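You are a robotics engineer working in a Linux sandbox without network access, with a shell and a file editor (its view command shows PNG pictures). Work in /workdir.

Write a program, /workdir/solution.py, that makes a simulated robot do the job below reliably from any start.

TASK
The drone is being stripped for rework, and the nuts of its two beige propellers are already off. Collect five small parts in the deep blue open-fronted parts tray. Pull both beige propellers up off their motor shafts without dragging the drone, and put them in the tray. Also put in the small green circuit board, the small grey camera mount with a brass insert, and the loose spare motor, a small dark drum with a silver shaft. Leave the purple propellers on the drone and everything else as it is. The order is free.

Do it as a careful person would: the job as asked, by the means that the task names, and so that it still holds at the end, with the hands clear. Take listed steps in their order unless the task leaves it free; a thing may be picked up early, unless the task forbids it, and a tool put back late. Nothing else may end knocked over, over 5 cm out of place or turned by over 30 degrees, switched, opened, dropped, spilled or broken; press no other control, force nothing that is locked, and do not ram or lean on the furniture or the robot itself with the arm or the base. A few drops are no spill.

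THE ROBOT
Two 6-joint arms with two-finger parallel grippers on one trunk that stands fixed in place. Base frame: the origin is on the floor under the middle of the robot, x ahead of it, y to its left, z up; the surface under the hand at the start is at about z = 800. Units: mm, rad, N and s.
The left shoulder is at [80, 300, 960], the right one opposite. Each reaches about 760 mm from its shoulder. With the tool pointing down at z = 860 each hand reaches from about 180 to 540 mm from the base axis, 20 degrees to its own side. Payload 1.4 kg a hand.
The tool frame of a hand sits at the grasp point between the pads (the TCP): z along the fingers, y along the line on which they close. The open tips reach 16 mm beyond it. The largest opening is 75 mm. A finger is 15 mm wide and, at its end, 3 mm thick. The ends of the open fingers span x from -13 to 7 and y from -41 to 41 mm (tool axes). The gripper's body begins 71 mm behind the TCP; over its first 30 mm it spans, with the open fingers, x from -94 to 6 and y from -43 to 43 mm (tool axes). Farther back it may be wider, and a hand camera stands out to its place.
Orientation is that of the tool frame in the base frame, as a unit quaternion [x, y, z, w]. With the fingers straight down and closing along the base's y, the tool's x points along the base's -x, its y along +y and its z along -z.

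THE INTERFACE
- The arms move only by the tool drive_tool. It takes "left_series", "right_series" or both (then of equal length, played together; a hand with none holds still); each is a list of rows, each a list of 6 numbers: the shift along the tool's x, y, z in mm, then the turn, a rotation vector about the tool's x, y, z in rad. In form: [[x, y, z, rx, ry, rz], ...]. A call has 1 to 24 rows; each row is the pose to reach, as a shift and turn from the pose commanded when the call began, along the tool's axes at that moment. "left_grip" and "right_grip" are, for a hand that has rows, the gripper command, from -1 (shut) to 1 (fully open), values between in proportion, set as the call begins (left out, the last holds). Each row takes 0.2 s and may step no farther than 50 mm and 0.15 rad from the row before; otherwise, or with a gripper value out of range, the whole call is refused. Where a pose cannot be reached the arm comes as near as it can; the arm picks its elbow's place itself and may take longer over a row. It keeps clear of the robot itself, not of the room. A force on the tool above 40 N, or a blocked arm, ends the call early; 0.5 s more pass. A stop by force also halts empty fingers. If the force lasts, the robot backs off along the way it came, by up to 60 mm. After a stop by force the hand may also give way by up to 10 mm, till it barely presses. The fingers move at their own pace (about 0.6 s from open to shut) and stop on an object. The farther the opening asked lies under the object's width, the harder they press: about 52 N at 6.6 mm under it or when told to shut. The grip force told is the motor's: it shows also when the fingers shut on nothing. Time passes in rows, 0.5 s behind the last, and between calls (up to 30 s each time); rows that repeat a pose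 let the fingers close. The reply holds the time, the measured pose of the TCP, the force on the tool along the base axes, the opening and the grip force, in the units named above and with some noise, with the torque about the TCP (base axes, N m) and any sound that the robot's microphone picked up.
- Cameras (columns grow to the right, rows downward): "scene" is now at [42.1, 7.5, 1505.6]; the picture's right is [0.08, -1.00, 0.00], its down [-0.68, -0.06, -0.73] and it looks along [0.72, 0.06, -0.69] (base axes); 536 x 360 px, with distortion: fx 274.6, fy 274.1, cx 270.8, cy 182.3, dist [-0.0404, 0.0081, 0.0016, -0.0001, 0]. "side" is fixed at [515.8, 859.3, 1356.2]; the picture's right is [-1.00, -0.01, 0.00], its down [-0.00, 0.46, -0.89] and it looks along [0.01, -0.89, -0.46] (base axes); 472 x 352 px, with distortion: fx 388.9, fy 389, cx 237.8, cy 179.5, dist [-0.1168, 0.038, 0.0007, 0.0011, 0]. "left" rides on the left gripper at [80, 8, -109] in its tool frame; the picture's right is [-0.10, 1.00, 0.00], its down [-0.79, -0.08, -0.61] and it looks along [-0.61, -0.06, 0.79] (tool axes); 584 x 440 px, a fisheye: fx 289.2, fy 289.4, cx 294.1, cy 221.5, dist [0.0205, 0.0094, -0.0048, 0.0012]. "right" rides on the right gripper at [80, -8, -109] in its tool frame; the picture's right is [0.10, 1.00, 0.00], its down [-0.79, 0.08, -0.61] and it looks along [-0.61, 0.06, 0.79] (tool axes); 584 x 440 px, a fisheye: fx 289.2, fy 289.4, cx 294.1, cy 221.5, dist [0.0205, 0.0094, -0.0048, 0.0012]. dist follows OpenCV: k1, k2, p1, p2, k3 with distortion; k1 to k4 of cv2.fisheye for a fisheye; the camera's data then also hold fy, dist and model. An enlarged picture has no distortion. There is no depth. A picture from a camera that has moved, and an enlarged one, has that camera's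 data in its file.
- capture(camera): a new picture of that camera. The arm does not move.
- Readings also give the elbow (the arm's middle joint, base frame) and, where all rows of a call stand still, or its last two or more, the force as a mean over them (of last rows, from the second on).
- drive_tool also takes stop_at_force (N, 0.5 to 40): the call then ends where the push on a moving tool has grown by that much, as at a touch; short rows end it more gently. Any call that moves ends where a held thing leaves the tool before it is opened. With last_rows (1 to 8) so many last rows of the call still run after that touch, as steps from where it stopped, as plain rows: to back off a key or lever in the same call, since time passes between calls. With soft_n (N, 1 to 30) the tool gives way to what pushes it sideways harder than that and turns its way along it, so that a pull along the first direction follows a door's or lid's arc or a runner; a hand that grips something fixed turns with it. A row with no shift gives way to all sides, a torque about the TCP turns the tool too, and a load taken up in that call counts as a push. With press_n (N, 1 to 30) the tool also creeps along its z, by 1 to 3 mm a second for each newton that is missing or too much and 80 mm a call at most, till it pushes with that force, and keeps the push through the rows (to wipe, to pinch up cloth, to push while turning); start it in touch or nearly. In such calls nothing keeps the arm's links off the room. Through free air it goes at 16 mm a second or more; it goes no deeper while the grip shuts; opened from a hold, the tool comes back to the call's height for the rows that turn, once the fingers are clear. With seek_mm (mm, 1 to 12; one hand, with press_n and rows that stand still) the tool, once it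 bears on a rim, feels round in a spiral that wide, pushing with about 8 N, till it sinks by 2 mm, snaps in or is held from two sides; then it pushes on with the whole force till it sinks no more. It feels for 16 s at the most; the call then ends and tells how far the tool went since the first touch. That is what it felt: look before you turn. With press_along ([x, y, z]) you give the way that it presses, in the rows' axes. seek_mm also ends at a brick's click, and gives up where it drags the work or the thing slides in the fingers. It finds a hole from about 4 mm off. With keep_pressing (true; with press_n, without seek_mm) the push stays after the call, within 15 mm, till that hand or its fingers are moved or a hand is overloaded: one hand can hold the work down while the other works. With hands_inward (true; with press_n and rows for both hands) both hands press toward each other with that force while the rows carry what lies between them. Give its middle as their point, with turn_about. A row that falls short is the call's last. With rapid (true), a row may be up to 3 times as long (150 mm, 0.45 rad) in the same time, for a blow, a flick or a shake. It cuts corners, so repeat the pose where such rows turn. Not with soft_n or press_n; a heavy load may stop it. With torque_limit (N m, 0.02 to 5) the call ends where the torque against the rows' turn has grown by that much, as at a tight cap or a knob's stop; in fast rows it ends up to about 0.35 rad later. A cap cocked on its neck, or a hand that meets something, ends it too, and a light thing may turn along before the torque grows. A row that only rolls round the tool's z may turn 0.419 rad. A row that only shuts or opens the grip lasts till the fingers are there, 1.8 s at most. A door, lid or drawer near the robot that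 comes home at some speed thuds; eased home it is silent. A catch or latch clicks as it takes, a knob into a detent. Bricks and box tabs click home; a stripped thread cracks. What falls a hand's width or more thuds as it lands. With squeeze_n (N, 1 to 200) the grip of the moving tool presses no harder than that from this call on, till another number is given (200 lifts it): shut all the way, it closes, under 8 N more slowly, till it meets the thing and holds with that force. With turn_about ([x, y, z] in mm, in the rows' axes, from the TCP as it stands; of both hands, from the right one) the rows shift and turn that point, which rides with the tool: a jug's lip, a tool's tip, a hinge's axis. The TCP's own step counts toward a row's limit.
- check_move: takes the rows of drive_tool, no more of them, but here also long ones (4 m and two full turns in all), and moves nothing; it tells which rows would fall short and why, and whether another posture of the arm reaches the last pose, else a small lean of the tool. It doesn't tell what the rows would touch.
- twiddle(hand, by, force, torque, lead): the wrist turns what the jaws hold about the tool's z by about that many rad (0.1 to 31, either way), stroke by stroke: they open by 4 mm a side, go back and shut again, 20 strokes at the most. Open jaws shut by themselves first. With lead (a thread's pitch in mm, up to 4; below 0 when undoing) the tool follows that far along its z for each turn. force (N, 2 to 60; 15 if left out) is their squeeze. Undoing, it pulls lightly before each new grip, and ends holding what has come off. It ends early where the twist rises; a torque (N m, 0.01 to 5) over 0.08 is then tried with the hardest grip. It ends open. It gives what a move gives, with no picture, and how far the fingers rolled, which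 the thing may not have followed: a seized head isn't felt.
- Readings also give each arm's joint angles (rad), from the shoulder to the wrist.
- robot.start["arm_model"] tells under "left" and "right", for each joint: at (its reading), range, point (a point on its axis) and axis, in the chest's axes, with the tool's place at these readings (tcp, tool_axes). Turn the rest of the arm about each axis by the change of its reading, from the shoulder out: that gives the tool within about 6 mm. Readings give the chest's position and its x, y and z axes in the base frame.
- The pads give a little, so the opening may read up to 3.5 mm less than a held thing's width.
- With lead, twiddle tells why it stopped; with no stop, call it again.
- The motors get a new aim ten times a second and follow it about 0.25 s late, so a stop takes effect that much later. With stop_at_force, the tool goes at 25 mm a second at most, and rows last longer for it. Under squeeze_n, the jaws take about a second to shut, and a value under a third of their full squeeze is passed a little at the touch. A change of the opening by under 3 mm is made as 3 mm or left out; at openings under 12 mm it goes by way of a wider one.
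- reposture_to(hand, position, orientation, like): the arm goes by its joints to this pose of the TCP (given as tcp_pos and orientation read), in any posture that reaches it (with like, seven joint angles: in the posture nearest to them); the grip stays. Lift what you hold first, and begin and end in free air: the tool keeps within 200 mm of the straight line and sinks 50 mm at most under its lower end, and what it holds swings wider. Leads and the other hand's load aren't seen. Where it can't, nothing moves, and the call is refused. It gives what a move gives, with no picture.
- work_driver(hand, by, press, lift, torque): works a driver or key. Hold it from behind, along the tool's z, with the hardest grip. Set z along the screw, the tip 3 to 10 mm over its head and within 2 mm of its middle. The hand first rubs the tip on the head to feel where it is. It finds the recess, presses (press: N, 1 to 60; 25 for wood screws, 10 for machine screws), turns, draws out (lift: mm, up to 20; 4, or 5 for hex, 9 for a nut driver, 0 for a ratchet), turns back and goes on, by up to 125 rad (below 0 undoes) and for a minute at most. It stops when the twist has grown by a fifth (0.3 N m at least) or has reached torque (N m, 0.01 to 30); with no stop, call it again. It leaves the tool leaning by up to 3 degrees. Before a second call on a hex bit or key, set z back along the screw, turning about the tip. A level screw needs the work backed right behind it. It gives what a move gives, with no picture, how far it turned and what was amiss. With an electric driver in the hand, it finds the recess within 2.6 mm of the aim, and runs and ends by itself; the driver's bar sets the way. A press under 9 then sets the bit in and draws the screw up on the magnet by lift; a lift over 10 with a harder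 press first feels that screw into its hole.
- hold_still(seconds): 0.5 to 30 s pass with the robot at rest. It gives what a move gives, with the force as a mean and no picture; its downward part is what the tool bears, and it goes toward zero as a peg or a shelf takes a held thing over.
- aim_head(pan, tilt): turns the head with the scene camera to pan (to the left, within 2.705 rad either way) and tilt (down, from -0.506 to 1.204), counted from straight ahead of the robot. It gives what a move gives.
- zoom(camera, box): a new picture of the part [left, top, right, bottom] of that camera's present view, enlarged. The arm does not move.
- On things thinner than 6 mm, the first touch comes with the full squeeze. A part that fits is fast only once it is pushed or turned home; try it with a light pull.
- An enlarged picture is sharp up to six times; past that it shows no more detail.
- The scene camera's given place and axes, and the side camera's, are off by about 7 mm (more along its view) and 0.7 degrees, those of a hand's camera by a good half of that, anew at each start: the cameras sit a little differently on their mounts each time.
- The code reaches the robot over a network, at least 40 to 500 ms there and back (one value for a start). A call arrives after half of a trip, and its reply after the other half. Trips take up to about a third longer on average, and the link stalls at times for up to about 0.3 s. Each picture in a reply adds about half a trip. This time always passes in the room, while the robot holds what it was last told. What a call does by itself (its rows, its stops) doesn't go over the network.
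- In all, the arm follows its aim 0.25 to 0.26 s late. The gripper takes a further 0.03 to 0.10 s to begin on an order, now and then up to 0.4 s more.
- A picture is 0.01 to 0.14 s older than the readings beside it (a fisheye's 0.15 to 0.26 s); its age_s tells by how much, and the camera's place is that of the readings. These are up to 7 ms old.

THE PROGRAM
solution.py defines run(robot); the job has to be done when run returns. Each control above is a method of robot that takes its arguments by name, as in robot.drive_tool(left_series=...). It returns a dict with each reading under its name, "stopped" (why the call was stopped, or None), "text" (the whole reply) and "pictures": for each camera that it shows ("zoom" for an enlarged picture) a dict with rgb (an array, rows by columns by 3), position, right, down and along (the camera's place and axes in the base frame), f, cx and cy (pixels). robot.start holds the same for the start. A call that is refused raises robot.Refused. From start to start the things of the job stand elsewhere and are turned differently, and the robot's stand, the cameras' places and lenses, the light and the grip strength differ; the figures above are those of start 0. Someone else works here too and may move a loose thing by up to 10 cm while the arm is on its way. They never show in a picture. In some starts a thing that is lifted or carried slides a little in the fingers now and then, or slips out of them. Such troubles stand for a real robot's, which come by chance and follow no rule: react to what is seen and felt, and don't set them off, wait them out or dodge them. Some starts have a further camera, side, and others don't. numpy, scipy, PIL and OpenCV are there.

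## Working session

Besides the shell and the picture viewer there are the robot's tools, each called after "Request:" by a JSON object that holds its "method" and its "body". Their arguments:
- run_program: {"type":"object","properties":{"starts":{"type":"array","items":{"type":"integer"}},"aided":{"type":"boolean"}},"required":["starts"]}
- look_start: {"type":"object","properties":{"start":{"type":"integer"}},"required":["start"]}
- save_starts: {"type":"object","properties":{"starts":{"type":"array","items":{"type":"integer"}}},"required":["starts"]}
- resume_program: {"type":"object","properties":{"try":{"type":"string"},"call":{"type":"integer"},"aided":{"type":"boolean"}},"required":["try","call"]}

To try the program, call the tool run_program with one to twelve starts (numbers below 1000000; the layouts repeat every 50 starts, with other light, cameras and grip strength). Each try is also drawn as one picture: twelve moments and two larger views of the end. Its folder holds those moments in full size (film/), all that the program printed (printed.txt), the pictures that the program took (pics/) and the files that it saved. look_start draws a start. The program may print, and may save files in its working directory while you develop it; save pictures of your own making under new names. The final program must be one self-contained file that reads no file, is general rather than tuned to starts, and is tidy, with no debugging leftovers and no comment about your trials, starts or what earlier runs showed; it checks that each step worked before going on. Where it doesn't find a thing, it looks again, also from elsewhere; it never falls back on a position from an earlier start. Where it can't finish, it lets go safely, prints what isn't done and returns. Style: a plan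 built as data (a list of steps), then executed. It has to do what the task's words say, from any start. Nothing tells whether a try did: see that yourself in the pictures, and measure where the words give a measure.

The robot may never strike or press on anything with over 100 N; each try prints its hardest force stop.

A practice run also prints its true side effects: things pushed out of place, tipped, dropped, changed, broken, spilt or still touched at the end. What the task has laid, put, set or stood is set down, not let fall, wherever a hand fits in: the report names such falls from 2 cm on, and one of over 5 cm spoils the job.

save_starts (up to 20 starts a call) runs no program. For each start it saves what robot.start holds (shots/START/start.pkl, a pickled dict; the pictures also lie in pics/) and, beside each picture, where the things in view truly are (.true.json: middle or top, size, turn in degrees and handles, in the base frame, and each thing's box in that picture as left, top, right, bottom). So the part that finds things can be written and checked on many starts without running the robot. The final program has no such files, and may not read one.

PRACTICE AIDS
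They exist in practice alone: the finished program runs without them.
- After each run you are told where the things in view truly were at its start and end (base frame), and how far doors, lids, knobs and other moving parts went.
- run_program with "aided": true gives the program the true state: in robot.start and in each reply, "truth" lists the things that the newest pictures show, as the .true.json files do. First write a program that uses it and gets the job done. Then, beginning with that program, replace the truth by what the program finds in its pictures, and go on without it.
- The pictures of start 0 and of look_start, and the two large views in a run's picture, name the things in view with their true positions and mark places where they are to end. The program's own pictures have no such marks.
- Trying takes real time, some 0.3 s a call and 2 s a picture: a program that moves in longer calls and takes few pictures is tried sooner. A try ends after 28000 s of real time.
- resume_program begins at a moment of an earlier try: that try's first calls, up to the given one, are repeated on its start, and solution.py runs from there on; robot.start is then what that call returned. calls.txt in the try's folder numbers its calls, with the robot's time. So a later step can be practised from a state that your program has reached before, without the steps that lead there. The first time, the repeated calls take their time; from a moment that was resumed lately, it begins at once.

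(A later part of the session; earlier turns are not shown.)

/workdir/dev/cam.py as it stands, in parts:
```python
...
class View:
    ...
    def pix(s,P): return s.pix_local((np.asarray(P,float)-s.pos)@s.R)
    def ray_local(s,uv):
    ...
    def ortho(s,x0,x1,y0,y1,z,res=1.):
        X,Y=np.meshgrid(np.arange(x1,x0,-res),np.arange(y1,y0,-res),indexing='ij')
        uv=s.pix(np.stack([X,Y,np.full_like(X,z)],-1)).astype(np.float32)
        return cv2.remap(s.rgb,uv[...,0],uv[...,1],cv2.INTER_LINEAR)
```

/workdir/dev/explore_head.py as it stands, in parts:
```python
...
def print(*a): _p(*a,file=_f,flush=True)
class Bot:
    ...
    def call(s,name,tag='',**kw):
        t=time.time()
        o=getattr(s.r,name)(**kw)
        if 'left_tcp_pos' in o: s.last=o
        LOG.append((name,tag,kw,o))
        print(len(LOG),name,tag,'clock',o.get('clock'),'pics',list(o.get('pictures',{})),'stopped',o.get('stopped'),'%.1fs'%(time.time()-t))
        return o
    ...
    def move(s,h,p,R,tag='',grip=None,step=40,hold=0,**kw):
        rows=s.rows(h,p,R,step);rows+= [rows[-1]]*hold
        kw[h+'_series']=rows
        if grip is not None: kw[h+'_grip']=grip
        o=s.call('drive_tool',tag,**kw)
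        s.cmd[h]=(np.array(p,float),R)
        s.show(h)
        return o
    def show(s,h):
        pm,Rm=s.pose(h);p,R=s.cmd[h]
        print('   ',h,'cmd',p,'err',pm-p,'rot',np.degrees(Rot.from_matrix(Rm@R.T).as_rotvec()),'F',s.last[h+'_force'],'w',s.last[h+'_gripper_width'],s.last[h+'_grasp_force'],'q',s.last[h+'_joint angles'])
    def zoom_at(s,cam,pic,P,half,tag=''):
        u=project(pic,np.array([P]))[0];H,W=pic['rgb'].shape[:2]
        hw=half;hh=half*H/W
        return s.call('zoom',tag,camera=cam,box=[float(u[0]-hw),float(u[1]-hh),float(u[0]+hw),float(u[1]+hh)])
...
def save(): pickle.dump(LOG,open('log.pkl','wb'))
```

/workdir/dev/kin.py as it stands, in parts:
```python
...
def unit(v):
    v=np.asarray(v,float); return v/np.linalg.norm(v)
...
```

Request:
{"method": "run_program", "body": {"starts": [3,15,20]}}

```text
start 3: the program ran to its end; ended at 48 s after 41 calls; force stops 0; side effects: none; picture: runs/005_start3/film.png
truly, at the start (base frame, mm): propeller middle [766.0, 118.0, 842.0], turned -90.0 degrees; parts bin middle [490.0, 420.0, 862.0], turned -7.0 degrees; propeller middle [746.0, -74.0, 842.0], turned -90.0 degrees; spare motor middle [476.0, 215.0, 802.0], turned 97.0 degrees; circuit board middle [409.0, 241.0, 801.0], turned 114.0 degrees; printed camera mount middle [495.0, 89.0, 807.0], turned -139.0 degrees; spare motor's bell middle [476.0, 215.0, 811.0], turned to -0.0 degrees (shut 0.0, open 360.0); brass insert middle [495.0, 89.0, 817.0], slid to 0.0 (shut 0.0, open 5.0); circuit board middle [700.0, 440.0, 806.0], turned -82.0 degrees; front left motor middle [748.0, -61.0, 831.0], turned to 0.0 degrees (shut 0.0, open 360.0)
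truly, at the end (base frame, mm): propeller middle [766.0, 118.0, 842.0], turned -90.0 degrees; parts bin middle [490.0, 420.0, 862.0], turned -7.0 degrees; propeller middle [746.0, -74.0, 842.0], turned -90.0 degrees; spare motor middle [476.0, 215.0, 802.0], turned 97.0 degrees; circuit board middle [409.0, 241.0, 801.0], turned 114.0 degrees; printed camera mount middle [495.0, 89.0, 807.0], turned -139.0 degrees; front left motor middle [748.0, -61.0, 831.0], turned to 0.0 degrees (shut 0.0, open 360.0); brass insert middle [495.0, 89.0, 817.0], slid to 0.0 (shut 0.0, open 5.0); racing drone middle [818.0, 28.0, 853.0], turned 117.0 degrees; front right motor middle [753.0, 120.0, 831.0], turned to 0.0 degrees (shut 0.0, open 360.0); front battery strap middle [841.0, 27.0, 865.0], turned to -0.0 degrees (shut -12.0, open 35.0); propeller middle [877.0, -55.0, 842.0], turned -90.0 degrees; rear left motor middle [884.0, -64.0, 831.0], turned to 0.0 degrees (shut 0.0, open 360.0); silicone work mat middle [848.0, 25.0, 808.0], turned -90.0 degrees; rear battery strap middle [867.0, 33.0, 865.0], turned to 0.0 degrees (shut -12.0, open 35.0); spare motor's bell middle [476.0, 215.0, 811.0], turned to -0.0 degrees (shut 0.0, open 360.0)
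truly, parts that move: spare motor's bell turns from 0 (shut) to 360 (open) degrees: -0 at the start, -0 to -0 on the way, -0 at the end; brass insert slides from 0 (shut) to 5 (open) mm: 0 at the start, 0 to 0 on the way, 0 at the end; front left motor turns from 0 (shut) to 360 (open) degrees: 0 at the start, 0 to 0 on the way, 0 at the end; solder reel turns from 0 (shut) to 360 (open) degrees: -0 at the start, -0 to -0 on the way, -0 at the end; front right motor turns from 0 (shut) to 360 (open) degrees: 0 at the start, 0 to 0 on the way, 0 at the end; front battery strap turns from -12 (shut) to 35 (open) degrees: -0 at the start, -0 to -0 on the way, -0 at the end; rear left motor turns from 0 (shut) to 360 (open) degrees: 0 at the start, 0 to 0 on the way, 0 at the end; rear battery strap turns from -12 (shut) to 35 (open) degrees: 0 at the start, 0 to 0 on the way, 0 at the end

start 15: the program ran to its end; ended at 45 s after 41 calls; force stops 0; side effects: none; picture: runs/005_start15/film.png
truly, at the start (base frame, mm): propeller middle [766.0, 118.0, 842.0], turned -90.0 degrees; parts bin middle [464.0, 424.0, 862.0], turned -162.0 degrees; propeller middle [746.0, -74.0, 842.0], turned -90.0 degrees; spare motor middle [514.0, 231.0, 802.0], turned -32.0 degrees; circuit board middle [606.0, 145.0, 801.0], turned 166.0 degrees; printed camera mount middle [565.0, -33.0, 807.0], turned -87.0 degrees; spare motor's bell middle [514.0, 231.0, 811.0], turned to -0.0 degrees (shut 0.0, open 360.0); circuit board middle [700.0, 440.0, 806.0], turned -82.0 degrees; front left motor middle [748.0, -61.0, 831.0], turned to 0.0 degrees (shut 0.0, open 360.0)
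truly, at the end (base frame, mm): propeller middle [766.0, 118.0, 842.0], turned -90.0 degrees; parts bin middle [464.0, 424.0, 862.0], turned -162.0 degrees; propeller middle [746.0, -74.0, 842.0], turned -90.0 degrees; spare motor middle [514.0, 231.0, 802.0], turned -32.0 degrees; circuit board middle [606.0, 145.0, 801.0], turned 166.0 degrees; printed camera mount middle [565.0, -33.0, 807.0], turned -87.0 degrees; brass insert middle [565.0, -33.0, 817.0], slid to -0.0 (shut 0.0, open 5.0); front left motor middle [748.0, -61.0, 831.0], turned to 0.0 degrees (shut 0.0, open 360.0); racing drone middle [818.0, 28.0, 853.0], turned 117.0 degrees; front right motor middle [753.0, 120.0, 831.0], turned to 0.0 degrees (shut 0.0, open 360.0); front battery strap middle [841.0, 27.0, 865.0], turned to -0.0 degrees (shut -12.0, open 35.0); propeller middle [877.0, -55.0, 842.0], turned -90.0 degrees; rear left motor middle [884.0, -64.0, 831.0], turned to 0.0 degrees (shut 0.0, open 360.0); silicone work mat middle [848.0, 25.0, 808.0], turned -90.0 degrees; rear battery strap middle [867.0, 33.0, 865.0], turned to 0.0 degrees (shut -12.0, open 35.0); spare motor's bell middle [514.0, 231.0, 811.0], turned to -0.0 degrees (shut 0.0, open 360.0)
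truly, parts that move: spare motor's bell turns from 0 (shut) to 360 (open) degrees: -0 at the start, -0 to -0 on the way, -0 at the end; front left motor turns from 0 (shut) to 360 (open) degrees: 0 at the start, 0 to 0 on the way, 0 at the end; solder reel turns from 0 (shut) to 360 (open) degrees: -0 at the start, -0 to -0 on the way, -0 at the end; front right motor turns from 0 (shut) to 360 (open) degrees: 0 at the start, 0 to 0 on the way, 0 at the end; brass insert slides from 0 (shut) to 5 (open) mm: -0 at the start, -0 to -0 on the way, -0 at the end; front battery strap turns from -12 (shut) to 35 (open) degrees: -0 at the start, -0 to -0 on the way, -0 at the end; rear battery strap turns from -12 (shut) to 35 (open) degrees: 0 at the start, 0 to 0 on the way, 0 at the end; rear left motor turns from 0 (shut) to 360 (open) degrees: 0 at the start, 0 to 0 on the way, 0 at the end

start 20: the program ran to its end; ended at 57 s after 41 calls; force stops 0; side effects: none; picture: runs/005_start20/film.png
truly, at the start (base frame, mm): propeller middle [766.0, 118.0, 842.0], turned -90.0 degrees; parts bin middle [494.0, 446.0, 862.0], turned 62.0 degrees; propeller middle [746.0, -74.0, 842.0], turned -90.0 degrees; spare motor middle [563.0, 66.0, 802.0], turned -160.0 degrees; circuit board middle [558.0, 164.0, 801.0], turned 154.0 degrees; printed camera mount middle [506.0, 162.0, 807.0], turned 86.0 degrees; brass insert middle [506.0, 162.0, 817.0], slid to 0.0 (shut 0.0, open 5.0); spare motor's bell middle [563.0, 66.0, 811.0], turned to -0.0 degrees (shut 0.0, open 360.0); circuit board middle [700.0, 440.0, 806.0], turned -82.0 degrees; solder reel middle [795.0, 320.0, 843.0], turned to -0.0 degrees (shut 0.0, open 360.0); front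 right motor middle [753.0, 120.0, 831.0], turned to 0.0 degrees (shut 0.0, open 360.0); solder dispenser middle [786.0, 320.0, 829.0], turned -90.0 degrees; front left motor middle [748.0, -61.0, 831.0], turned to 0.0 degrees (shut 0.0, open 360.0)
truly, at the end (base frame, mm): propeller middle [766.0, 118.0, 842.0], turned -90.0 degrees; parts bin middle [494.0, 446.0, 862.0], turned 62.0 degrees; propeller middle [746.0, -74.0, 842.0], turned -90.0 degrees; spare motor middle [563.0, 66.0, 802.0], turned -160.0 degrees; circuit board middle [558.0, 164.0, 801.0], turned 154.0 degrees; printed camera mount middle [506.0, 162.0, 807.0], turned 86.0 degrees; spare motor's bell middle [563.0, 66.0, 811.0], turned to -0.0 degrees (shut 0.0, open 360.0); front left motor middle [748.0, -61.0, 831.0], turned to 0.0 degrees (shut 0.0, open 360.0); brass insert middle [506.0, 162.0, 817.0], slid to 0.0 (shut 0.0, open 5.0); racing drone middle [818.0, 28.0, 853.0], turned 117.0 degrees; front right motor middle [753.0, 120.0, 831.0], turned to 0.0 degrees (shut 0.0, open 360.0); front battery strap middle [841.0, 27.0, 865.0], turned to -0.0 degrees (shut -12.0, open 35.0); propeller middle [877.0, -55.0, 842.0], turned -90.0 degrees; rear left motor middle [884.0, -64.0, 831.0], turned to 0.0 degrees (shut 0.0, open 360.0); silicone work mat middle [848.0, 25.0, 808.0], turned -90.0 degrees; rear battery strap middle [867.0, 33.0, 865.0], turned to 0.0 degrees (shut -12.0, open 35.0)
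truly, parts that move: brass insert slides from 0 (shut) to 5 (open) mm: 0 at the start, 0 to 0 on the way, 0 at the end; spare motor's bell turns from 0 (shut) to 360 (open) degrees: -0 at the start, -0 to -0 on the way, -0 at the end; solder reel turns from 0 (shut) to 360 (open) degrees: -0 at the start, -0 to -0 on the way, -0 at the end; front right motor turns from 0 (shut) to 360 (open) degrees: 0 at the start, 0 to 0 on the way, 0 at the end; front left motor turns from 0 (shut) to 360 (open) degrees: 0 at the start, 0 to 0 on the way, 0 at the end; front battery strap turns from -12 (shut) to 35 (open) degrees: -0 at the start, -0 to -0 on the way, -0 at the end; rear left motor turns from 0 (shut) to 360 (open) degrees: 0 at the start, 0 to 0 on the way, 0 at the end; rear battery strap turns from -12 (shut) to 35 (open) degrees: 0 at the start, 0 to 0 on the way, 0 at the end
```

```bash
ls /workdir/runs
```

```text
003_start0
004_start0
005_start15
005_start20
005_start3
```

```bash
cd /workdir; cat > dev/reg.py <<'E'
from cam import *
from scipy.optimize import least_squares
import copy
X0,X1,Y0,Y1,RES=200.,860.,-420.,560.,1.5
GX,GY=np.meshgrid(np.arange(X1,X0,-RES),np.arange(Y1,Y0,-RES),indexing='ij')
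GRID=np.stack([GX,GY,np.full_like(GX,800.)],-1)
def texture(v,mask=None):
    uv=v.pix(GRID).astype(np.float32)
    g=np.log(v.rgb.astype(np.float32).mean(-1)+12)
    ok=np.ones(g.shape,np.float32) if mask is None else mask.astype(np.float32)
    g=cv2.remap(cv2.GaussianBlur(g,(0,0),.7),uv[...,0],uv[...,1],cv2.INTER_LINEAR)
    ok=(cv2.remap(ok,uv[...,0],uv[...,1],cv2.INTER_LINEAR)>.99)&((GRID-v.pos)@v.R[:,2]>0)
    w=ok.astype(np.float32)
    def bl(s): return cv2.GaussianBlur(g*w,(0,0),s)/(cv2.GaussianBlur(w,(0,0),s)+1e-6)
    t=(bl(1.)-bl(6))*w
    return np.tanh(t/.08).astype(np.float32),ok
def hand_mask(v):
    m=np.ones((v.h,v.w),np.uint8)
    yy,xx=np.mgrid[:v.h,:v.w];m[np.hypot(xx-v.c[0],yy-v.c[1])>1.02*v.f[0]]=0
    return m
def register(v,ref,refok,mask,verbose=False):
    v=copy.copy(v);p0,R0=v.pos.copy(),v.R.copy();x=np.zeros(6)
    def setx(x): v.pos=p0+x[:3];v.R=Rot.from_rotvec(x[3:]).as_matrix()@R0
    for srch,tol in((28,4.),(6,2.),(3,1.2)):
        t,ok=texture(v,mask);h=14;A=[];B=[];S=[]
        both=cv2.erode((ok&refok).astype(np.uint8),np.ones((2*h+1,2*h+1)))
        for i in range(h+srch,t.shape[0]-h-srch,10):
            for j in range(h+srch,t.shape[1]-h-srch,10):
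                if not both[i,j]: continue
                d=GRID[i,j]-v.pos
                if -d[2]/np.linalg.norm(d)<.3: continue
                r=cv2.matchTemplate(ref[i-h-srch:i+h+srch+1,j-h-srch:j+h+srch+1],t[i-h:i+h+1,j-h:j+h+1],cv2.TM_CCOEFF_NORMED)
                _,mx,_,(b,a)=cv2.minMaxLoc(r)
                if mx<.55 or not(0<a<2*srch and 0<b<2*srch): continue
                da=.5*(r[a-1,b]-r[a+1,b])/(r[a-1,b]-2*mx+r[a+1,b]-1e-9);db=.5*(r[a,b-1]-r[a,b+1])/(r[a,b-1]-2*mx+r[a,b+1]-1e-9)
                A.append(GRID[i,j]);B.append(GRID[i,j]-RES*np.array([a+da-srch,b+db-srch,0]));S.append(mx)
        if len(A)<10: return v,None,0,0
        A,B=np.array(A),np.array(B)
        Hm,inl=cv2.findHomography(A[:,:2],B[:,:2],cv2.RANSAC,tol)
        inl=inl.ravel()>0;uv=v.pix(A[inl]);B=B[inl]
        rl=v.ray_local(uv)
        def res(x):
            setx(x);d=rl@v.R.T;P=v.pos+d*((800-v.pos[2])/d[:,2:])
            return np.r_[(P-B)[:,:2].ravel(),x[:3]/15,x[3:]/.1]
        o=least_squares(res,x,loss='soft_l1',f_scale=.7,x_scale=[1,1,1,.01,.01,.01]);x=o.x;setx(x)
        rms=np.sqrt(np.mean(o.fun[:-6]**2))
    return v,x,(inl.sum(),len(A)),rms
E
cat > dev/t3.py <<'E'
import pickle,sys,time
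sys.path.insert(0,'dev')
from reg import *
np.set_printoptions(precision=1,suppress=True,linewidth=170,floatmode='fixed',sign=' ')
for run in sys.argv[1:]:
    print(run)
    L=pickle.load(open(f'runs/{run}/log.pkl','rb'))
    ref=np.zeros(GX.shape,np.float32);w=np.zeros(GX.shape,np.float32)
    for n,t,k,o in L:
        if t=='sc':
            a,ok=texture(View(o['pictures']['zoom']));ref+=a*ok;w+=ok
    ref/=np.maximum(w,1);refok=(w>0)&(np.abs(cv2.GaussianBlur(ref,(0,0),1))>=0)
    cv2.imwrite('view/ref.png',127+127*ref)
    for n,t,k,o in L:
        if 'left_tcp_pos' in o: last=o
        if n=='capture' and k['camera']!='scene':
            h=k['camera'];v=View(o['pictures'][h]);t0=time.time()
            v2,x,n,rms=register(v,ref,refok,hand_mask(v))
            if x is None: print(h,'fail');continue
            tcp=np.array(last[h+'_tcp_pos']);Rt=Rot.from_quat(last[h+'_orientation']).as_matrix()
            tcp2=v2.pos+v2.R@v.R.T@(tcp-v.pos)
            print(h[0],tcp,'dcam',x[:3],'dtcp',tcp2-tcp,'rot',np.degrees(x[3:]),'tool',Rt.T@np.degrees(x[3:]),'%d/%d %.2f'%(*n,rms))
E
python3 dev/t3.py 004_start0 005_start3 005_start15 005_start20
```

```text
004_start0
l [ 431.4   46.3  982.9] dcam [-1.4  1.9  3.4] dtcp [-1.1  1.3  4.1] rot [-0.4 -0.2  0.1] tool [ 0.2 -0.4 -0.1] 436/559 0.57
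l [ 432.3   46.1  914.6] dcam [-2.4  2.7  0.9] dtcp [-1.9  1.7  2.0] rot [-0.6 -0.3 -0.0] tool [ 0.3 -0.6 -0.0] 318/482 0.43
l [ 433.3   45.2  862.6] dcam [-2.9  3.2  0.4] dtcp [-2.1  2.0  1.9] rot [-0.7 -0.6 -0.1] tool [ 0.3 -0.9  0.1] 177/302 0.42
l [ 431.5   46.3  864.0] dcam [-1.6  2.4  1.4] dtcp [-0.6  1.3  2.6] rot [-0.6 -0.5  0.1] tool [ 0.3 -0.8 -0.1] 202/305 0.51
l [ 431.0   48.4  893.9] dcam [ 3.2  3.8  4.0] dtcp [ 2.8  3.7  4.1] rot [-0.1  0.5  0.4] tool [ 0.5  0.0 -0.4] 251/328 0.58
l [ 431.7   47.0  894.2] dcam [ 5.0  3.9  3.4] dtcp [ 4.6  3.9  3.6] rot [ 0.1  0.4  0.3] tool [ 0.4 -0.1 -0.3] 199/309 0.38
l [ 431.0   44.7  899.3] dcam [-2.1  1.5  1.6] dtcp [-1.3  0.3  2.7] rot [-0.6 -0.5 -0.1] tool [ 0.3 -0.7  0.1] 281/407 0.41
l [ 430.7   44.6  894.1] dcam [-2.3 -2.2  1.5] dtcp [-0.7 -2.9  2.4] rot [-0.3 -0.8 -0.1] tool [ 0.6 -0.6  0.1] 315/435 0.41
l [514.0  -8.5 892.6] dcam [-0.4  5.0 -0.1] dtcp [-1.0  4.2 -0.2] rot [-0.5  0.4 -0.2] tool [ 0.6  0.1 -0.2] 199/331 0.46
l [571.1 -48.1 904.0] dcam [ 1.2  3.1  2.7] dtcp [ 0.8  3.5 -0.7] rot [ 0.1  1.8  0.2] tool [ 0.5  1.5 -0.8] 93/170 0.60
l [ 340.3   13.5  894.6] dcam [-1.3  3.6  0.1] dtcp [ 0.0  2.7  1.2] rot [-0.6 -0.6  0.2] tool [-0.0 -0.8 -0.2] 245/315 0.43
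l [ 428.9   47.5  922.6] dcam [-0.5  2.1  3.7] dtcp [-0.9  1.5  3.8] rot [-0.4  0.2  0.0] tool [ 0.4 -0.0 -0.1] 315/493 0.60
005_start3
l [ 396.4  -43.1 1002.9] dcam [ 4.5  6.4 -2.0] dtcp [ 5.7  8.2 -2.9] rot [ 0.7 -0.1  0.7] tool [-0.8  0.4 -0.5] 507/713 0.57
l [423.0 -73.0 926.7] dcam [ 6.7 10.0 -4.7] dtcp [ 7.4 11.2 -5.2] rot [ 0.5 -0.1  0.4] tool [-0.6  0.3 -0.2] 326/547 0.43
l [420.4 -72.3 856.3] dcam [ 6.7 10.6 -5.7] dtcp [ 7.7 12.0 -6.2] rot [ 0.6 -0.3  0.5] tool [-0.7  0.2 -0.3] 125/162 0.37
l [420.6 -73.8 891.7] dcam [ 5.3  9.8 -6.3] dtcp [ 5.8 10.5 -5.8] rot [ 0.4 -0.3  0.1] tool [-0.3 -0.4  0.1] 370/557 0.51
l [423.6 -72.9 904.5] dcam [ 7.4  9.4 -4.8] dtcp [ 8.7 11.3 -5.6] rot [ 0.7 -0.2  0.7] tool [-0.9  0.4 -0.4] 240/375 0.44
l [ 505.1 -157.8  885.8] dcam [ 9.5 14.1 -4.5] dtcp [ 9.6 14.5 -6.1] rot [ 0.9  0.1  0.1] tool [-0.4  0.7  0.3] 67/103 0.47
l [ 452.1 -101.5  954.9] dcam [ 8.4  9.9 -4.1] dtcp [ 9.2 11.5 -5.9] rot [ 1.0  0.2  0.5] tool [-0.8  0.8 -0.1] 277/495 0.60
l [ 472.9  175.9  999.3] dcam [ 3.0 10.1 -0.3] dtcp [ 3.7 11.3 -0.0] rot [ 0.1 -0.2  0.6] tool [-0.3 -0.2 -0.5] 523/822 0.46
r [ 447.9 -135.8 1001.5] dcam [10.9  5.0 -1.8] dtcp [ 5.8  9.2 -4.7] rot [-1.2  1.2  3.7] tool [-0.4  1.6 -3.7] 581/838 0.39
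r [ 446.3 -135.4  922.7] dcam [ 13.0   5.4   0.1] dtcp [ 7.4  8.9 -2.2] rot [-0.4  1.6  3.6] tool [-0.3  1.7 -3.6] 479/627 0.62
r [ 449.3 -134.6  865.6] dcam [11.2  5.2 -0.1] dtcp [ 5.9  8.9 -2.1] rot [-0.4  1.4  3.7] tool [-0.2  1.4 -3.7] 272/395 0.48
r [ 447.3 -134.8  895.0] dcam [ 9.6  8.0 -0.9] dtcp [ 8.9 12.6 -2.9] rot [-0.0  1.7  3.9] tool [ 1.1  1.4 -3.9] 312/472 0.63
r [ 447.2 -138.6  903.1] dcam [ 12.9   4.9   0.0] dtcp [ 7.3  8.3 -2.3] rot [-0.4  1.7  3.5] tool [-0.3  1.7 -3.5] 424/589 0.60
r [ 537.8 -150.9  893.4] dcam [11.0  4.5 -2.7] dtcp [ 6.8 10.5 -8.1] rot [-2.2  1.7  3.5] tool [-1.0  2.2 -3.8] 182/365 0.51
005_start15
l [ 392.3  -45.0 1002.5] dcam [ 6.6  4.9 -6.9] dtcp [  3.5   9.9 -14.9] rot [ 3.6  2.2  0.0] tool [-0.9  4.2  0.3] 469/707 0.42
l [419.8 -72.7 927.7] dcam [ 8.5  5.4 -5.7] dtcp [  5.2  10.3 -14.0] rot [ 3.7  2.3 -0.1] tool [-0.8  4.3  0.4] 275/486 0.41
l [423.4 -75.1 864.0] dcam [ 6.9  4.3 -5.9] dtcp [  3.8   9.5 -14.1] rot [ 3.9  2.1 -0.1] tool [-1.1  4.2  0.5] 119/169 0.38
l [419.6 -73.0 892.0] dcam [  4.1   3.2 -11.2] dtcp [  0.3   7.9 -15.9] rot [ 3.5  2.4 -0.4] tool [-3.8  1.6  0.7] 339/509 0.39
l [422.9 -73.3 903.4] dcam [ 8.9  6.5 -6.4] dtcp [  5.7  11.3 -14.2] rot [ 3.5  2.2 -0.1] tool [-0.8  4.1  0.3] 225/344 0.38
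l [ 509.2 -159.5  884.9] dcam [ 8.8  8.0 -9.6] dtcp [  8.1   9.3 -18.3] rot [ 3.4  1.8 -0.0] tool [-0.8  3.7  0.8] 67/97 0.48
l [ 451.8 -102.0  951.1] dcam [ 9.0  5.3 -9.5] dtcp [  6.9   8.8 -19.3] rot [ 3.9  2.4  0.0] tool [-0.8  4.4  0.5] 256/507 0.49
l [  469.3   170.7  1002.9] dcam [ 2.5  0.1 -2.9] dtcp [-2.6  2.0 -9.4] rot [ 1.4  3.3 -0.1] tool [-0.3  3.6  0.2] 584/820 0.56
r [ 445.0 -135.5 1005.0] dcam [  7.0 -16.4   3.0] dtcp [  0.2 -14.6  -3.1] rot [-1.7  2.9  2.8] tool [-0.3  3.3 -2.8] 715/899 0.50
r [ 445.5 -135.0  922.3] dcam [  9.3 -15.8   4.3] dtcp [  1.5 -14.4   0.0] rot [-1.0  3.0  2.9] tool [-0.2  3.2 -2.9] 538/707 0.53
r [ 446.6 -134.6  864.8] dcam [  9.1 -16.4   3.5] dtcp [  1.0 -14.8  -0.9] rot [-1.0  3.2  2.9] tool [-0.4  3.3 -2.9] 358/504 0.42
r [ 446.4 -135.7  894.5] dcam [ -0.8 -12.8   0.8] dtcp [ -4.0 -10.3  -2.1] rot [-0.5  2.8  3.0] tool [ 2.1  1.9 -3.0] 314/443 0.43
r [ 447.0 -138.1  902.1] dcam [  9.2 -17.3   3.7] dtcp [  1.4 -16.0  -0.6] rot [-1.0  3.1  2.7] tool [-0.3  3.2 -2.7] 449/633 0.40
r [ 536.3 -151.1  894.6] dcam [  5.6 -16.7  -1.5] dtcp [  1.2 -13.0 -10.4] rot [-2.5  3.2  2.6] tool [-0.6  3.8 -2.9] 206/386 0.47
005_start20
l [ 394.4  -44.2 1002.4] dcam [  0.2  14.1   7.5] dtcp [-2.7 15.8  2.9] rot [ 2.0  1.2 -0.8] tool [-0.2  2.3  1.0] 566/713 0.54
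l [422.3 -72.2 925.0] dcam [-1.0 14.9  4.8] dtcp [-3.7 16.4  0.6] rot [ 2.0  0.9 -1.0] tool [-0.3  2.1  1.2] 335/570 0.42
l [422.1 -72.5 857.9] dcam [-1.0 15.4  3.7] dtcp [-3.6 16.9 -0.3] rot [ 1.9  0.9 -1.0] tool [-0.4  2.0  1.2] 136/165 0.32
l [421.2 -73.6 892.3] dcam [-8.8 13.7  0.9] dtcp [-10.8  13.9  -1.4] rot [ 1.7  1.1 -1.4] tool [-1.6  1.0  1.4] 405/575 0.41
l [423.2 -72.4 903.5] dcam [-0.2 13.8  5.5] dtcp [-2.7 16.0  0.8] rot [ 2.3  1.1 -0.7] tool [-0.5  2.4  0.9] 252/444 0.42
l [ 506.1 -157.3  884.4] dcam [-0.6 15.8  2.8] dtcp [-2.3 16.5 -5.8] rot [ 3.7  1.4 -0.6] tool [-0.7  3.6  1.6] 75/123 0.49
l [ 451.7 -101.1  954.5] dcam [-1.1 15.4  4.3] dtcp [-3.4 16.6 -1.8] rot [ 2.6  1.2 -0.7] tool [-0.4  2.7  1.1] 322/530 0.54
l [ 470.5  172.2  999.7] dcam [-6.1 13.5  9.1] dtcp [-9.4 13.0  5.7] rot [ 0.9  1.7 -1.1] tool [-0.1  1.9  1.2] 647/904 0.41
r [ 448.1 -137.5 1002.1] dcam [-0.5  7.0  2.4] dtcp [-3.3 -2.1 -5.1] rot [-3.3  3.1 -2.4] tool [ 2.5  4.1  1.8] 789/919 0.39
r [ 447.4 -137.1  922.3] dcam [ 0.7  8.3  3.8] dtcp [-2.7 -1.9 -1.4] rot [-4.0  2.3 -2.0] tool [ 2.8  3.7  2.0] 544/747 0.36
r [ 448.8 -136.1  864.9] dcam [ 1.4  8.3  4.7] dtcp [-2.3 -1.8 -0.8] rot [-4.0  2.5 -2.0] tool [ 2.8  3.9  1.9] 382/493 0.40
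r [ 447.3 -134.1  894.8] dcam [ 5.8  9.1 -4.6] dtcp [-0.5 -0.0 -4.5] rot [-3.9  2.7 -1.5] tool [ 4.7 -0.2  1.5] 296/406 0.35
r [ 447.5 -138.7  902.4] dcam [ 2.5  7.7  4.4] dtcp [-1.6 -2.4 -1.2] rot [-4.0  2.7 -1.9] tool [ 2.7  4.0  1.9] 543/661 0.52
r [ 536.5 -151.0  894.1] dcam [-0.4  9.5 -2.4] dtcp [ -1.7   2.8 -13.6] rot [-1.7  4.6 -2.6] tool [ 1.8  4.9  1.9] 190/321 0.48[ WARN:0@0.556] global loadsave.cpp:1063 imwrite_ Unsupported depth image for selected encoder is fallbacked to CV_8U.
```

```bash
cd /workdir; cat > dev/t4.py <<'E'
import pickle,sys
sys.path.insert(0,'dev')
from cam import *
np.set_printoptions(precision=2,suppress=True,linewidth=170)
for i in (0,1,2,3,15,20):
    s=pickle.load(open(f'shots/{i}/start.pkl','rb'))
    for h in('left','right'):
        v=View(s['pictures'][h]);R=Rot.from_quat(s[h+'_orientation']).as_matrix()
        print(i,h,R.T@(v.pos-s[h+'_tcp_pos']),(R.T@v.R)[:,2],(R.T@v.R)[:,0],v.f,v.c,v.dist,v.w,v.h)
L=pickle.load(open('runs/003_start0/log.pkl','rb'))
v=View(L[11][3]['pictures']['left'])
im=(255*(v.rgb/255.)**.5).astype(np.uint8)[170:,100:510,::-1]
cv2.imwrite('view/g.png',cv2.resize(im,None,fx=3,fy=3,interpolation=cv2.INTER_CUBIC))
E
python3 dev/t4.py
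```

```text
0 left [  80.6     7.08 -109.31] [-0.61 -0.06  0.79] [-0.1  1.  -0. ] [289.2 289.4] [294.1 221.5] [ 0.02  0.01 -0.    0.  ] 584 440
0 right [  80.4    -7.84 -109.35] [-0.61  0.06  0.79] [ 0.1  1.  -0. ] [289.2 289.4] [294.1 221.5] [ 0.02  0.01 -0.    0.  ] 584 440
1 left [  79.57    6.92 -109.6 ] [-0.61 -0.06  0.79] [-0.1  1.  -0. ] [289.2 289.4] [294.1 221.5] [ 0.02  0.01 -0.    0.  ] 584 440
1 right [  80.38   -7.38 -109.67] [-0.61  0.06  0.79] [0.1 1.  0. ] [289.2 289.4] [294.1 221.5] [ 0.02  0.01 -0.    0.  ] 584 440
2 left [  79.82    8.95 -109.81] [-0.61 -0.06  0.79] [-0.1  1.  -0. ] [289.2 289.4] [294.1 221.5] [ 0.02  0.01 -0.    0.  ] 584 440
2 right [  80.16   -8.38 -109.56] [-0.61  0.06  0.79] [ 0.1  1.  -0. ] [289.2 289.4] [294.1 221.5] [ 0.02  0.01 -0.    0.  ] 584 440
3 left [  80.06    7.04 -109.57] [-0.61 -0.06  0.79] [-0.1  1.   0. ] [289.2 289.4] [294.1 221.5] [ 0.02  0.01 -0.    0.  ] 584 440
3 right [  80.09   -7.36 -109.63] [-0.61  0.06  0.79] [0.1 1.  0. ] [289.2 289.4] [294.1 221.5] [ 0.02  0.01 -0.    0.  ] 584 440
15 left [  79.86    6.44 -109.81] [-0.61 -0.06  0.79] [-0.1  1.  -0. ] [289.2 289.4] [294.1 221.5] [ 0.02  0.01 -0.    0.  ] 584 440
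15 right [  80.26   -6.96 -109.64] [-0.61  0.06  0.79] [0.1 1.  0. ] [289.2 289.4] [294.1 221.5] [ 0.02  0.01 -0.    0.  ] 584 440
20 left [  78.96    7.74 -109.57] [-0.61 -0.06  0.79] [-0.1  1.   0. ] [289.2 289.4] [294.1 221.5] [ 0.02  0.01 -0.    0.  ] 584 440
20 right [  80.31   -7.84 -109.66] [-0.61  0.06  0.79] [0.1 1.  0. ] [289.2 289.4] [294.1 221.5] [ 0.02  0.01 -0.    0.  ] 584 440
```

View /workdir/view/g.png

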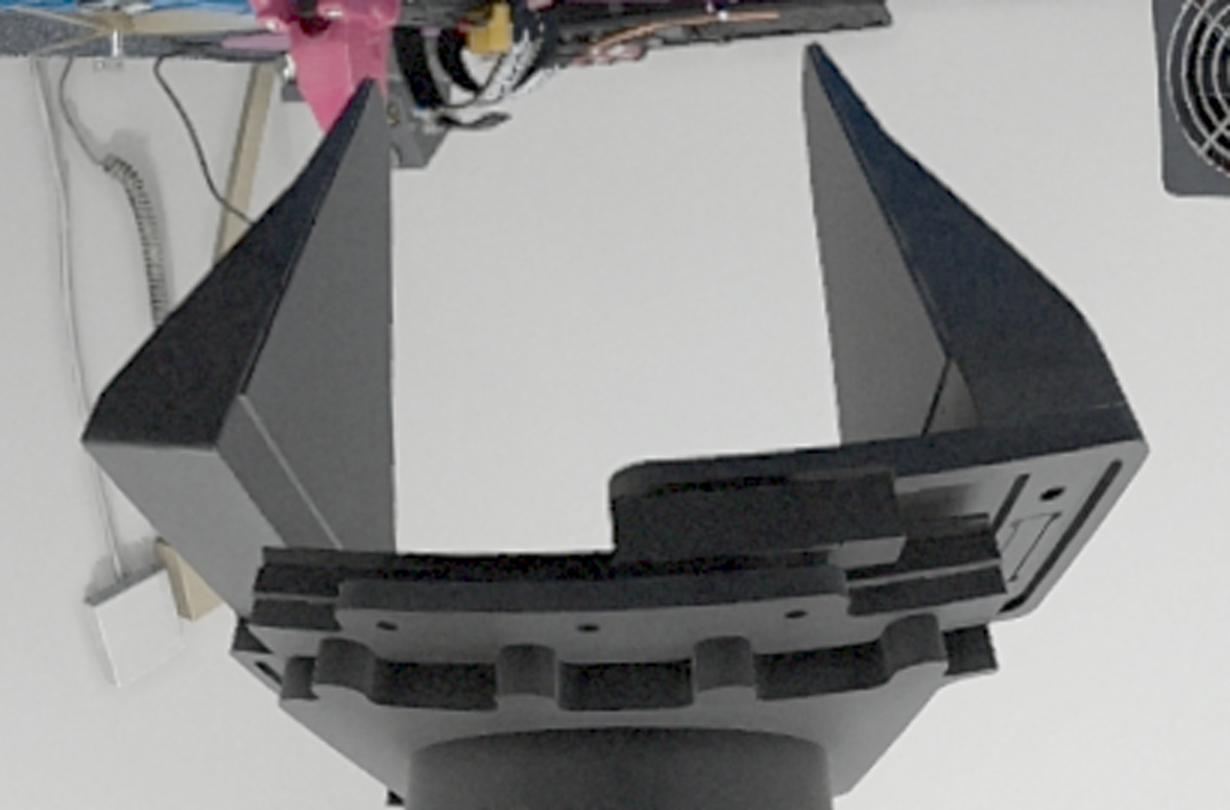

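```bash
cd /workdir; cat > dev/ex4.py <<'E'
def run(robot):
    b=Bot(robot)
    try:
        h='left'
        p,R=b.cmd[h]; b.move(h,p+[0,0,120],R,'up')
        o=b.call('aim_head',pan=0.1,tilt=0.4)
        o=b.call('capture',camera='scene');sc=o['pictures']['scene']
        P=np.array([400.,20,1330]);l=unit(P-sc['position'])
        z=unit(np.cross(l,[0,0,1]))
        for name,R in (('alongy',np.array([np.cross(l,z),l,z]).T),('alongy2',np.array([np.cross(-l,z),-l,z]).T),('alongx',np.array([l,np.cross(z,l),z]).T),('alongx2',np.array([-l,np.cross(z,-l),z]).T)):
            try: b.call('reposture_to',hand=h,position=list(P),orientation=list(Rot.from_matrix(R).as_quat()))
            except robot.Refused as e: print(name,e);continue
            b.cmd[h]=(P,R);b.show(h)
            for g in (1,-1):
                b.move(h,P,R,grip=g,hold=2)
                b.zoom_at('scene',sc,P-z*105-R[:,0]*10,140,name)
                b.zoom_at('scene',sc,P-z*15,46,name)
    finally: save()
E
cat dev/kin.py dev/explore_head.py dev/ex4.py > solution.py
```

```text
(no output)
```

Request:
{"method": "run_program", "body": {"starts": [0]}}

```text
start 0: the program ran to its end; ended at 29 s after 25 calls; force stops 0; side effects: none; picture: runs/006_start0/film.png
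truly, at the start (base frame, mm): propeller middle [716.0, 68.0, 842.0], turned -90.0 degrees; parts bin middle [478.0, 302.0, 862.0], turned 167.0 degrees; propeller middle [696.0, -124.0, 842.0], turned -90.0 degrees; spare motor middle [594.0, 6.0, 802.0], turned -168.0 degrees; circuit board middle [473.0, -12.0, 801.0], turned -137.0 degrees; printed camera mount middle [415.0, -11.0, 807.0], turned 52.0 degrees; brass insert middle [415.0, -11.0, 817.0], slid to 0.0 (shut 0.0, open 5.0); front left motor middle [698.0, -111.0, 831.0], turned to 0.0 degrees (shut 0.0, open 360.0); circuit board middle [650.0, 390.0, 806.0], turned -82.0 degrees; spare motor's bell middle [594.0, 6.0, 811.0], turned to -0.0 degrees (shut 0.0, open 360.0); battery pack middle [660.0, 550.0, 824.0], turned -90.0 degrees; solder reel middle [745.0, 270.0, 843.0], turned to -0.0 degrees (shut 0.0, open 360.0); solder dispenser middle [736.0, 270.0, 829.0], turned -90.0 degrees
truly, at the end (base frame, mm): propeller middle [716.0, 68.0, 842.0], turned -90.0 degrees; parts bin middle [478.0, 302.0, 862.0], turned 167.0 degrees; propeller middle [696.0, -124.0, 842.0], turned -90.0 degrees; spare motor middle [594.0, 6.0, 802.0], turned -168.0 degrees; circuit board middle [473.0, -12.0, 801.0], turned -137.0 degrees; printed camera mount middle [415.0, -11.0, 807.0], turned 52.0 degrees; brass insert middle [415.0, -11.0, 817.0], slid to 0.0 (shut 0.0, open 5.0); front left motor middle [698.0, -111.0, 831.0], turned to 0.0 degrees (shut 0.0, open 360.0); spare motor's bell middle [594.0, 6.0, 811.0], turned to -0.0 degrees (shut 0.0, open 360.0)
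truly, parts that move: brass insert slides from 0 (shut) to 5 (open) mm: 0 at the start, 0 to 0 on the way, 0 at the end; front left motor turns from 0 (shut) to 360 (open) degrees: 0 at the start, 0 to 0 on the way, 0 at the end; spare motor's bell turns from 0 (shut) to 360 (open) degrees: -0 at the start, -0 to -0 on the way, -0 at the end; solder reel turns from 0 (shut) to 360 (open) degrees: -0 at the start, -0 to -0 on the way, -0 at the end
```

```bash
cd /workdir; cat > dev/t5.py <<'E'
import pickle,sys
sys.path.insert(0,'dev')
from cam import *
L=pickle.load(open('runs/006_start0/log.pkl','rb'))
out=[]
for n,t,k,o in L:
    if 'left_tcp_pos' in o: last=o
    if n=='zoom':
        v=View(o['pictures']['zoom']);p=np.array(last['left_tcp_pos']);R=Rot.from_quat(last['left_orientation']).as_matrix()
        big=k['box'][2]-k['box'][0]>200;w=last['left_gripper_width']
        print(t,big,w)
        (z0,z1,a0,a1,res,g)=(-260,30,-130,110,.55,20) if big else (-65,25,-50,25,.171,10)
        if t.startswith('alongx'): a0,a1=-(a1-a0)/2,(a1-a0)/2
        A,Z=np.meshgrid(a0+res*np.arange(438),z0+res*np.arange(528),indexing='ij')
        sg=-1 if t.endswith('2') else 1
        T=np.stack([A,0*A-sg*w/2,Z],-1) if t.startswith('alongy') else np.stack([0*A-(44 if big else 3),A,Z],-1)
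        uv=v.pix(p+T@R.T).astype(np.float32);im=cv2.remap(v.rgb,uv[...,0],uv[...,1],1)
        im=np.ascontiguousarray((255*(im/255.)**.6).astype(np.uint8))
        for zz in range(-260,31,g):
            x=int((zz-z0)/res);cv2.line(im,(x,0),(x,500),(255,0,0) if zz==0 else (0,160,255),1);cv2.putText(im,str(zz),(x-12,10),0,.33,(200,0,0))
        for aa in range(-140,141,g):
            y=int((aa-a0)/res);cv2.line(im,(0,y),(600,y),(255,0,0) if aa==0 else (0,160,255),1);cv2.putText(im,str(aa),(0,y),0,.33,(200,0,0))
        out.append((t,w>30,big,im))
sel=[o[3] for o in out if (o[0].startswith('alongy') and not o[1]) or o[0].startswith('alongx')][:6]
while len(sel)<6: sel.append(0*sel[0])
cv2.imwrite('view/g.png',np.vstack([np.hstack(sel[0::2]),np.hstack(sel[1::2])])[:,:,::-1])
E
python3 dev/t5.py; grep -i along runs/006_start0/out.txt | grep -v zoom
```

```text
alongy True 75.1
alongy False 75.1
alongy True 0.0
alongy False 0.0
alongx True 75.1
alongx False 75.1
alongx True 0.0
alongx False 0.0
alongx2 True 75.1
alongx2 False 75.1
alongx2 True 0.0
alongx2 False 0.0
alongy2 it found no way there; nothing moved
```

View /workdir/view/g.png

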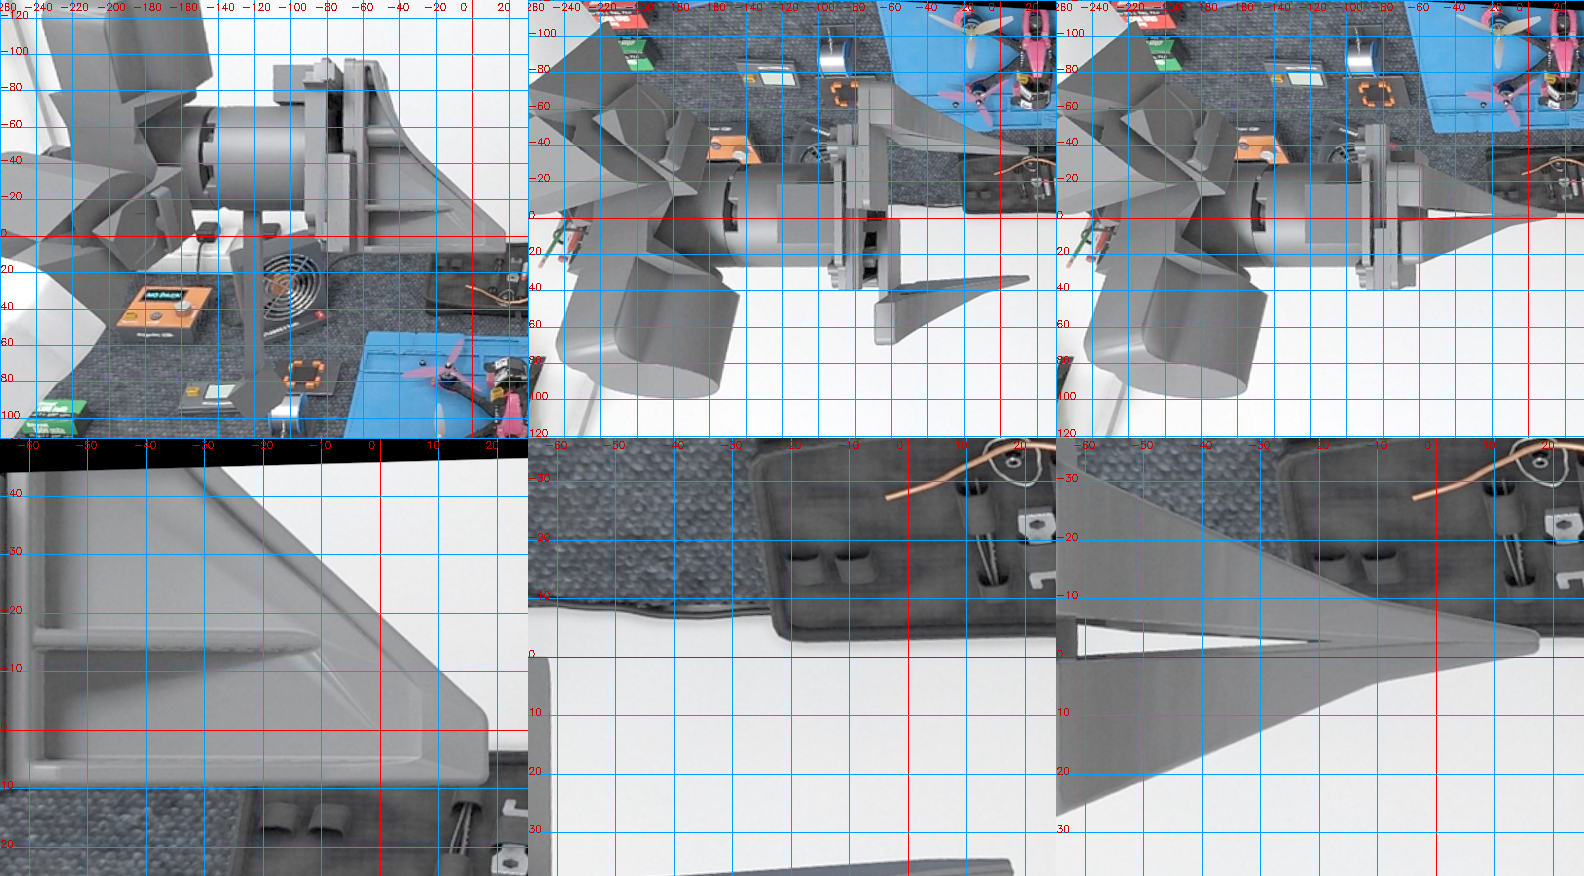

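```bash
cd /workdir; cat > dev/t6.py <<'E'
import pickle,sys
sys.path.insert(0,'dev')
from cam import *
L=pickle.load(open('runs/003_start0/log.pkl','rb'))
v=View(L[4][3]['pictures']['zoom'])
im=np.ascontiguousarray(v.ortho(640,790,-190,150,842,.2))
for x in range(640,791,20): cv2.line(im,(0,(790-x)*5),(2000,(790-x)*5),(255,255,0),1);cv2.putText(im,str(x),(0,(790-x)*5),0,.5,(255,255,0))
for y in range(-180,151,20): cv2.line(im,((150-y)*5,0),((150-y)*5,2000),(255,255,0),1);cv2.putText(im,str(y),((150-y)*5,15),0,.5,(255,255,0))
a=L[12][3]['pictures']['zoom']['rgb'][::-1,::-1][180:400,30:540];b=L[19][3]['pictures']['zoom']['rgb'][::-1,::-1][200:420,0:584]
c=np.hstack([a,b]);c=cv2.resize((255*(c/255.)**.7).astype(np.uint8),(1700,342),interpolation=cv2.INTER_CUBIC)
cv2.imwrite('view/g.png',np.vstack([im,c])[:,:,::-1])
E
python3 dev/t6.py
```

```text
(no output)
```

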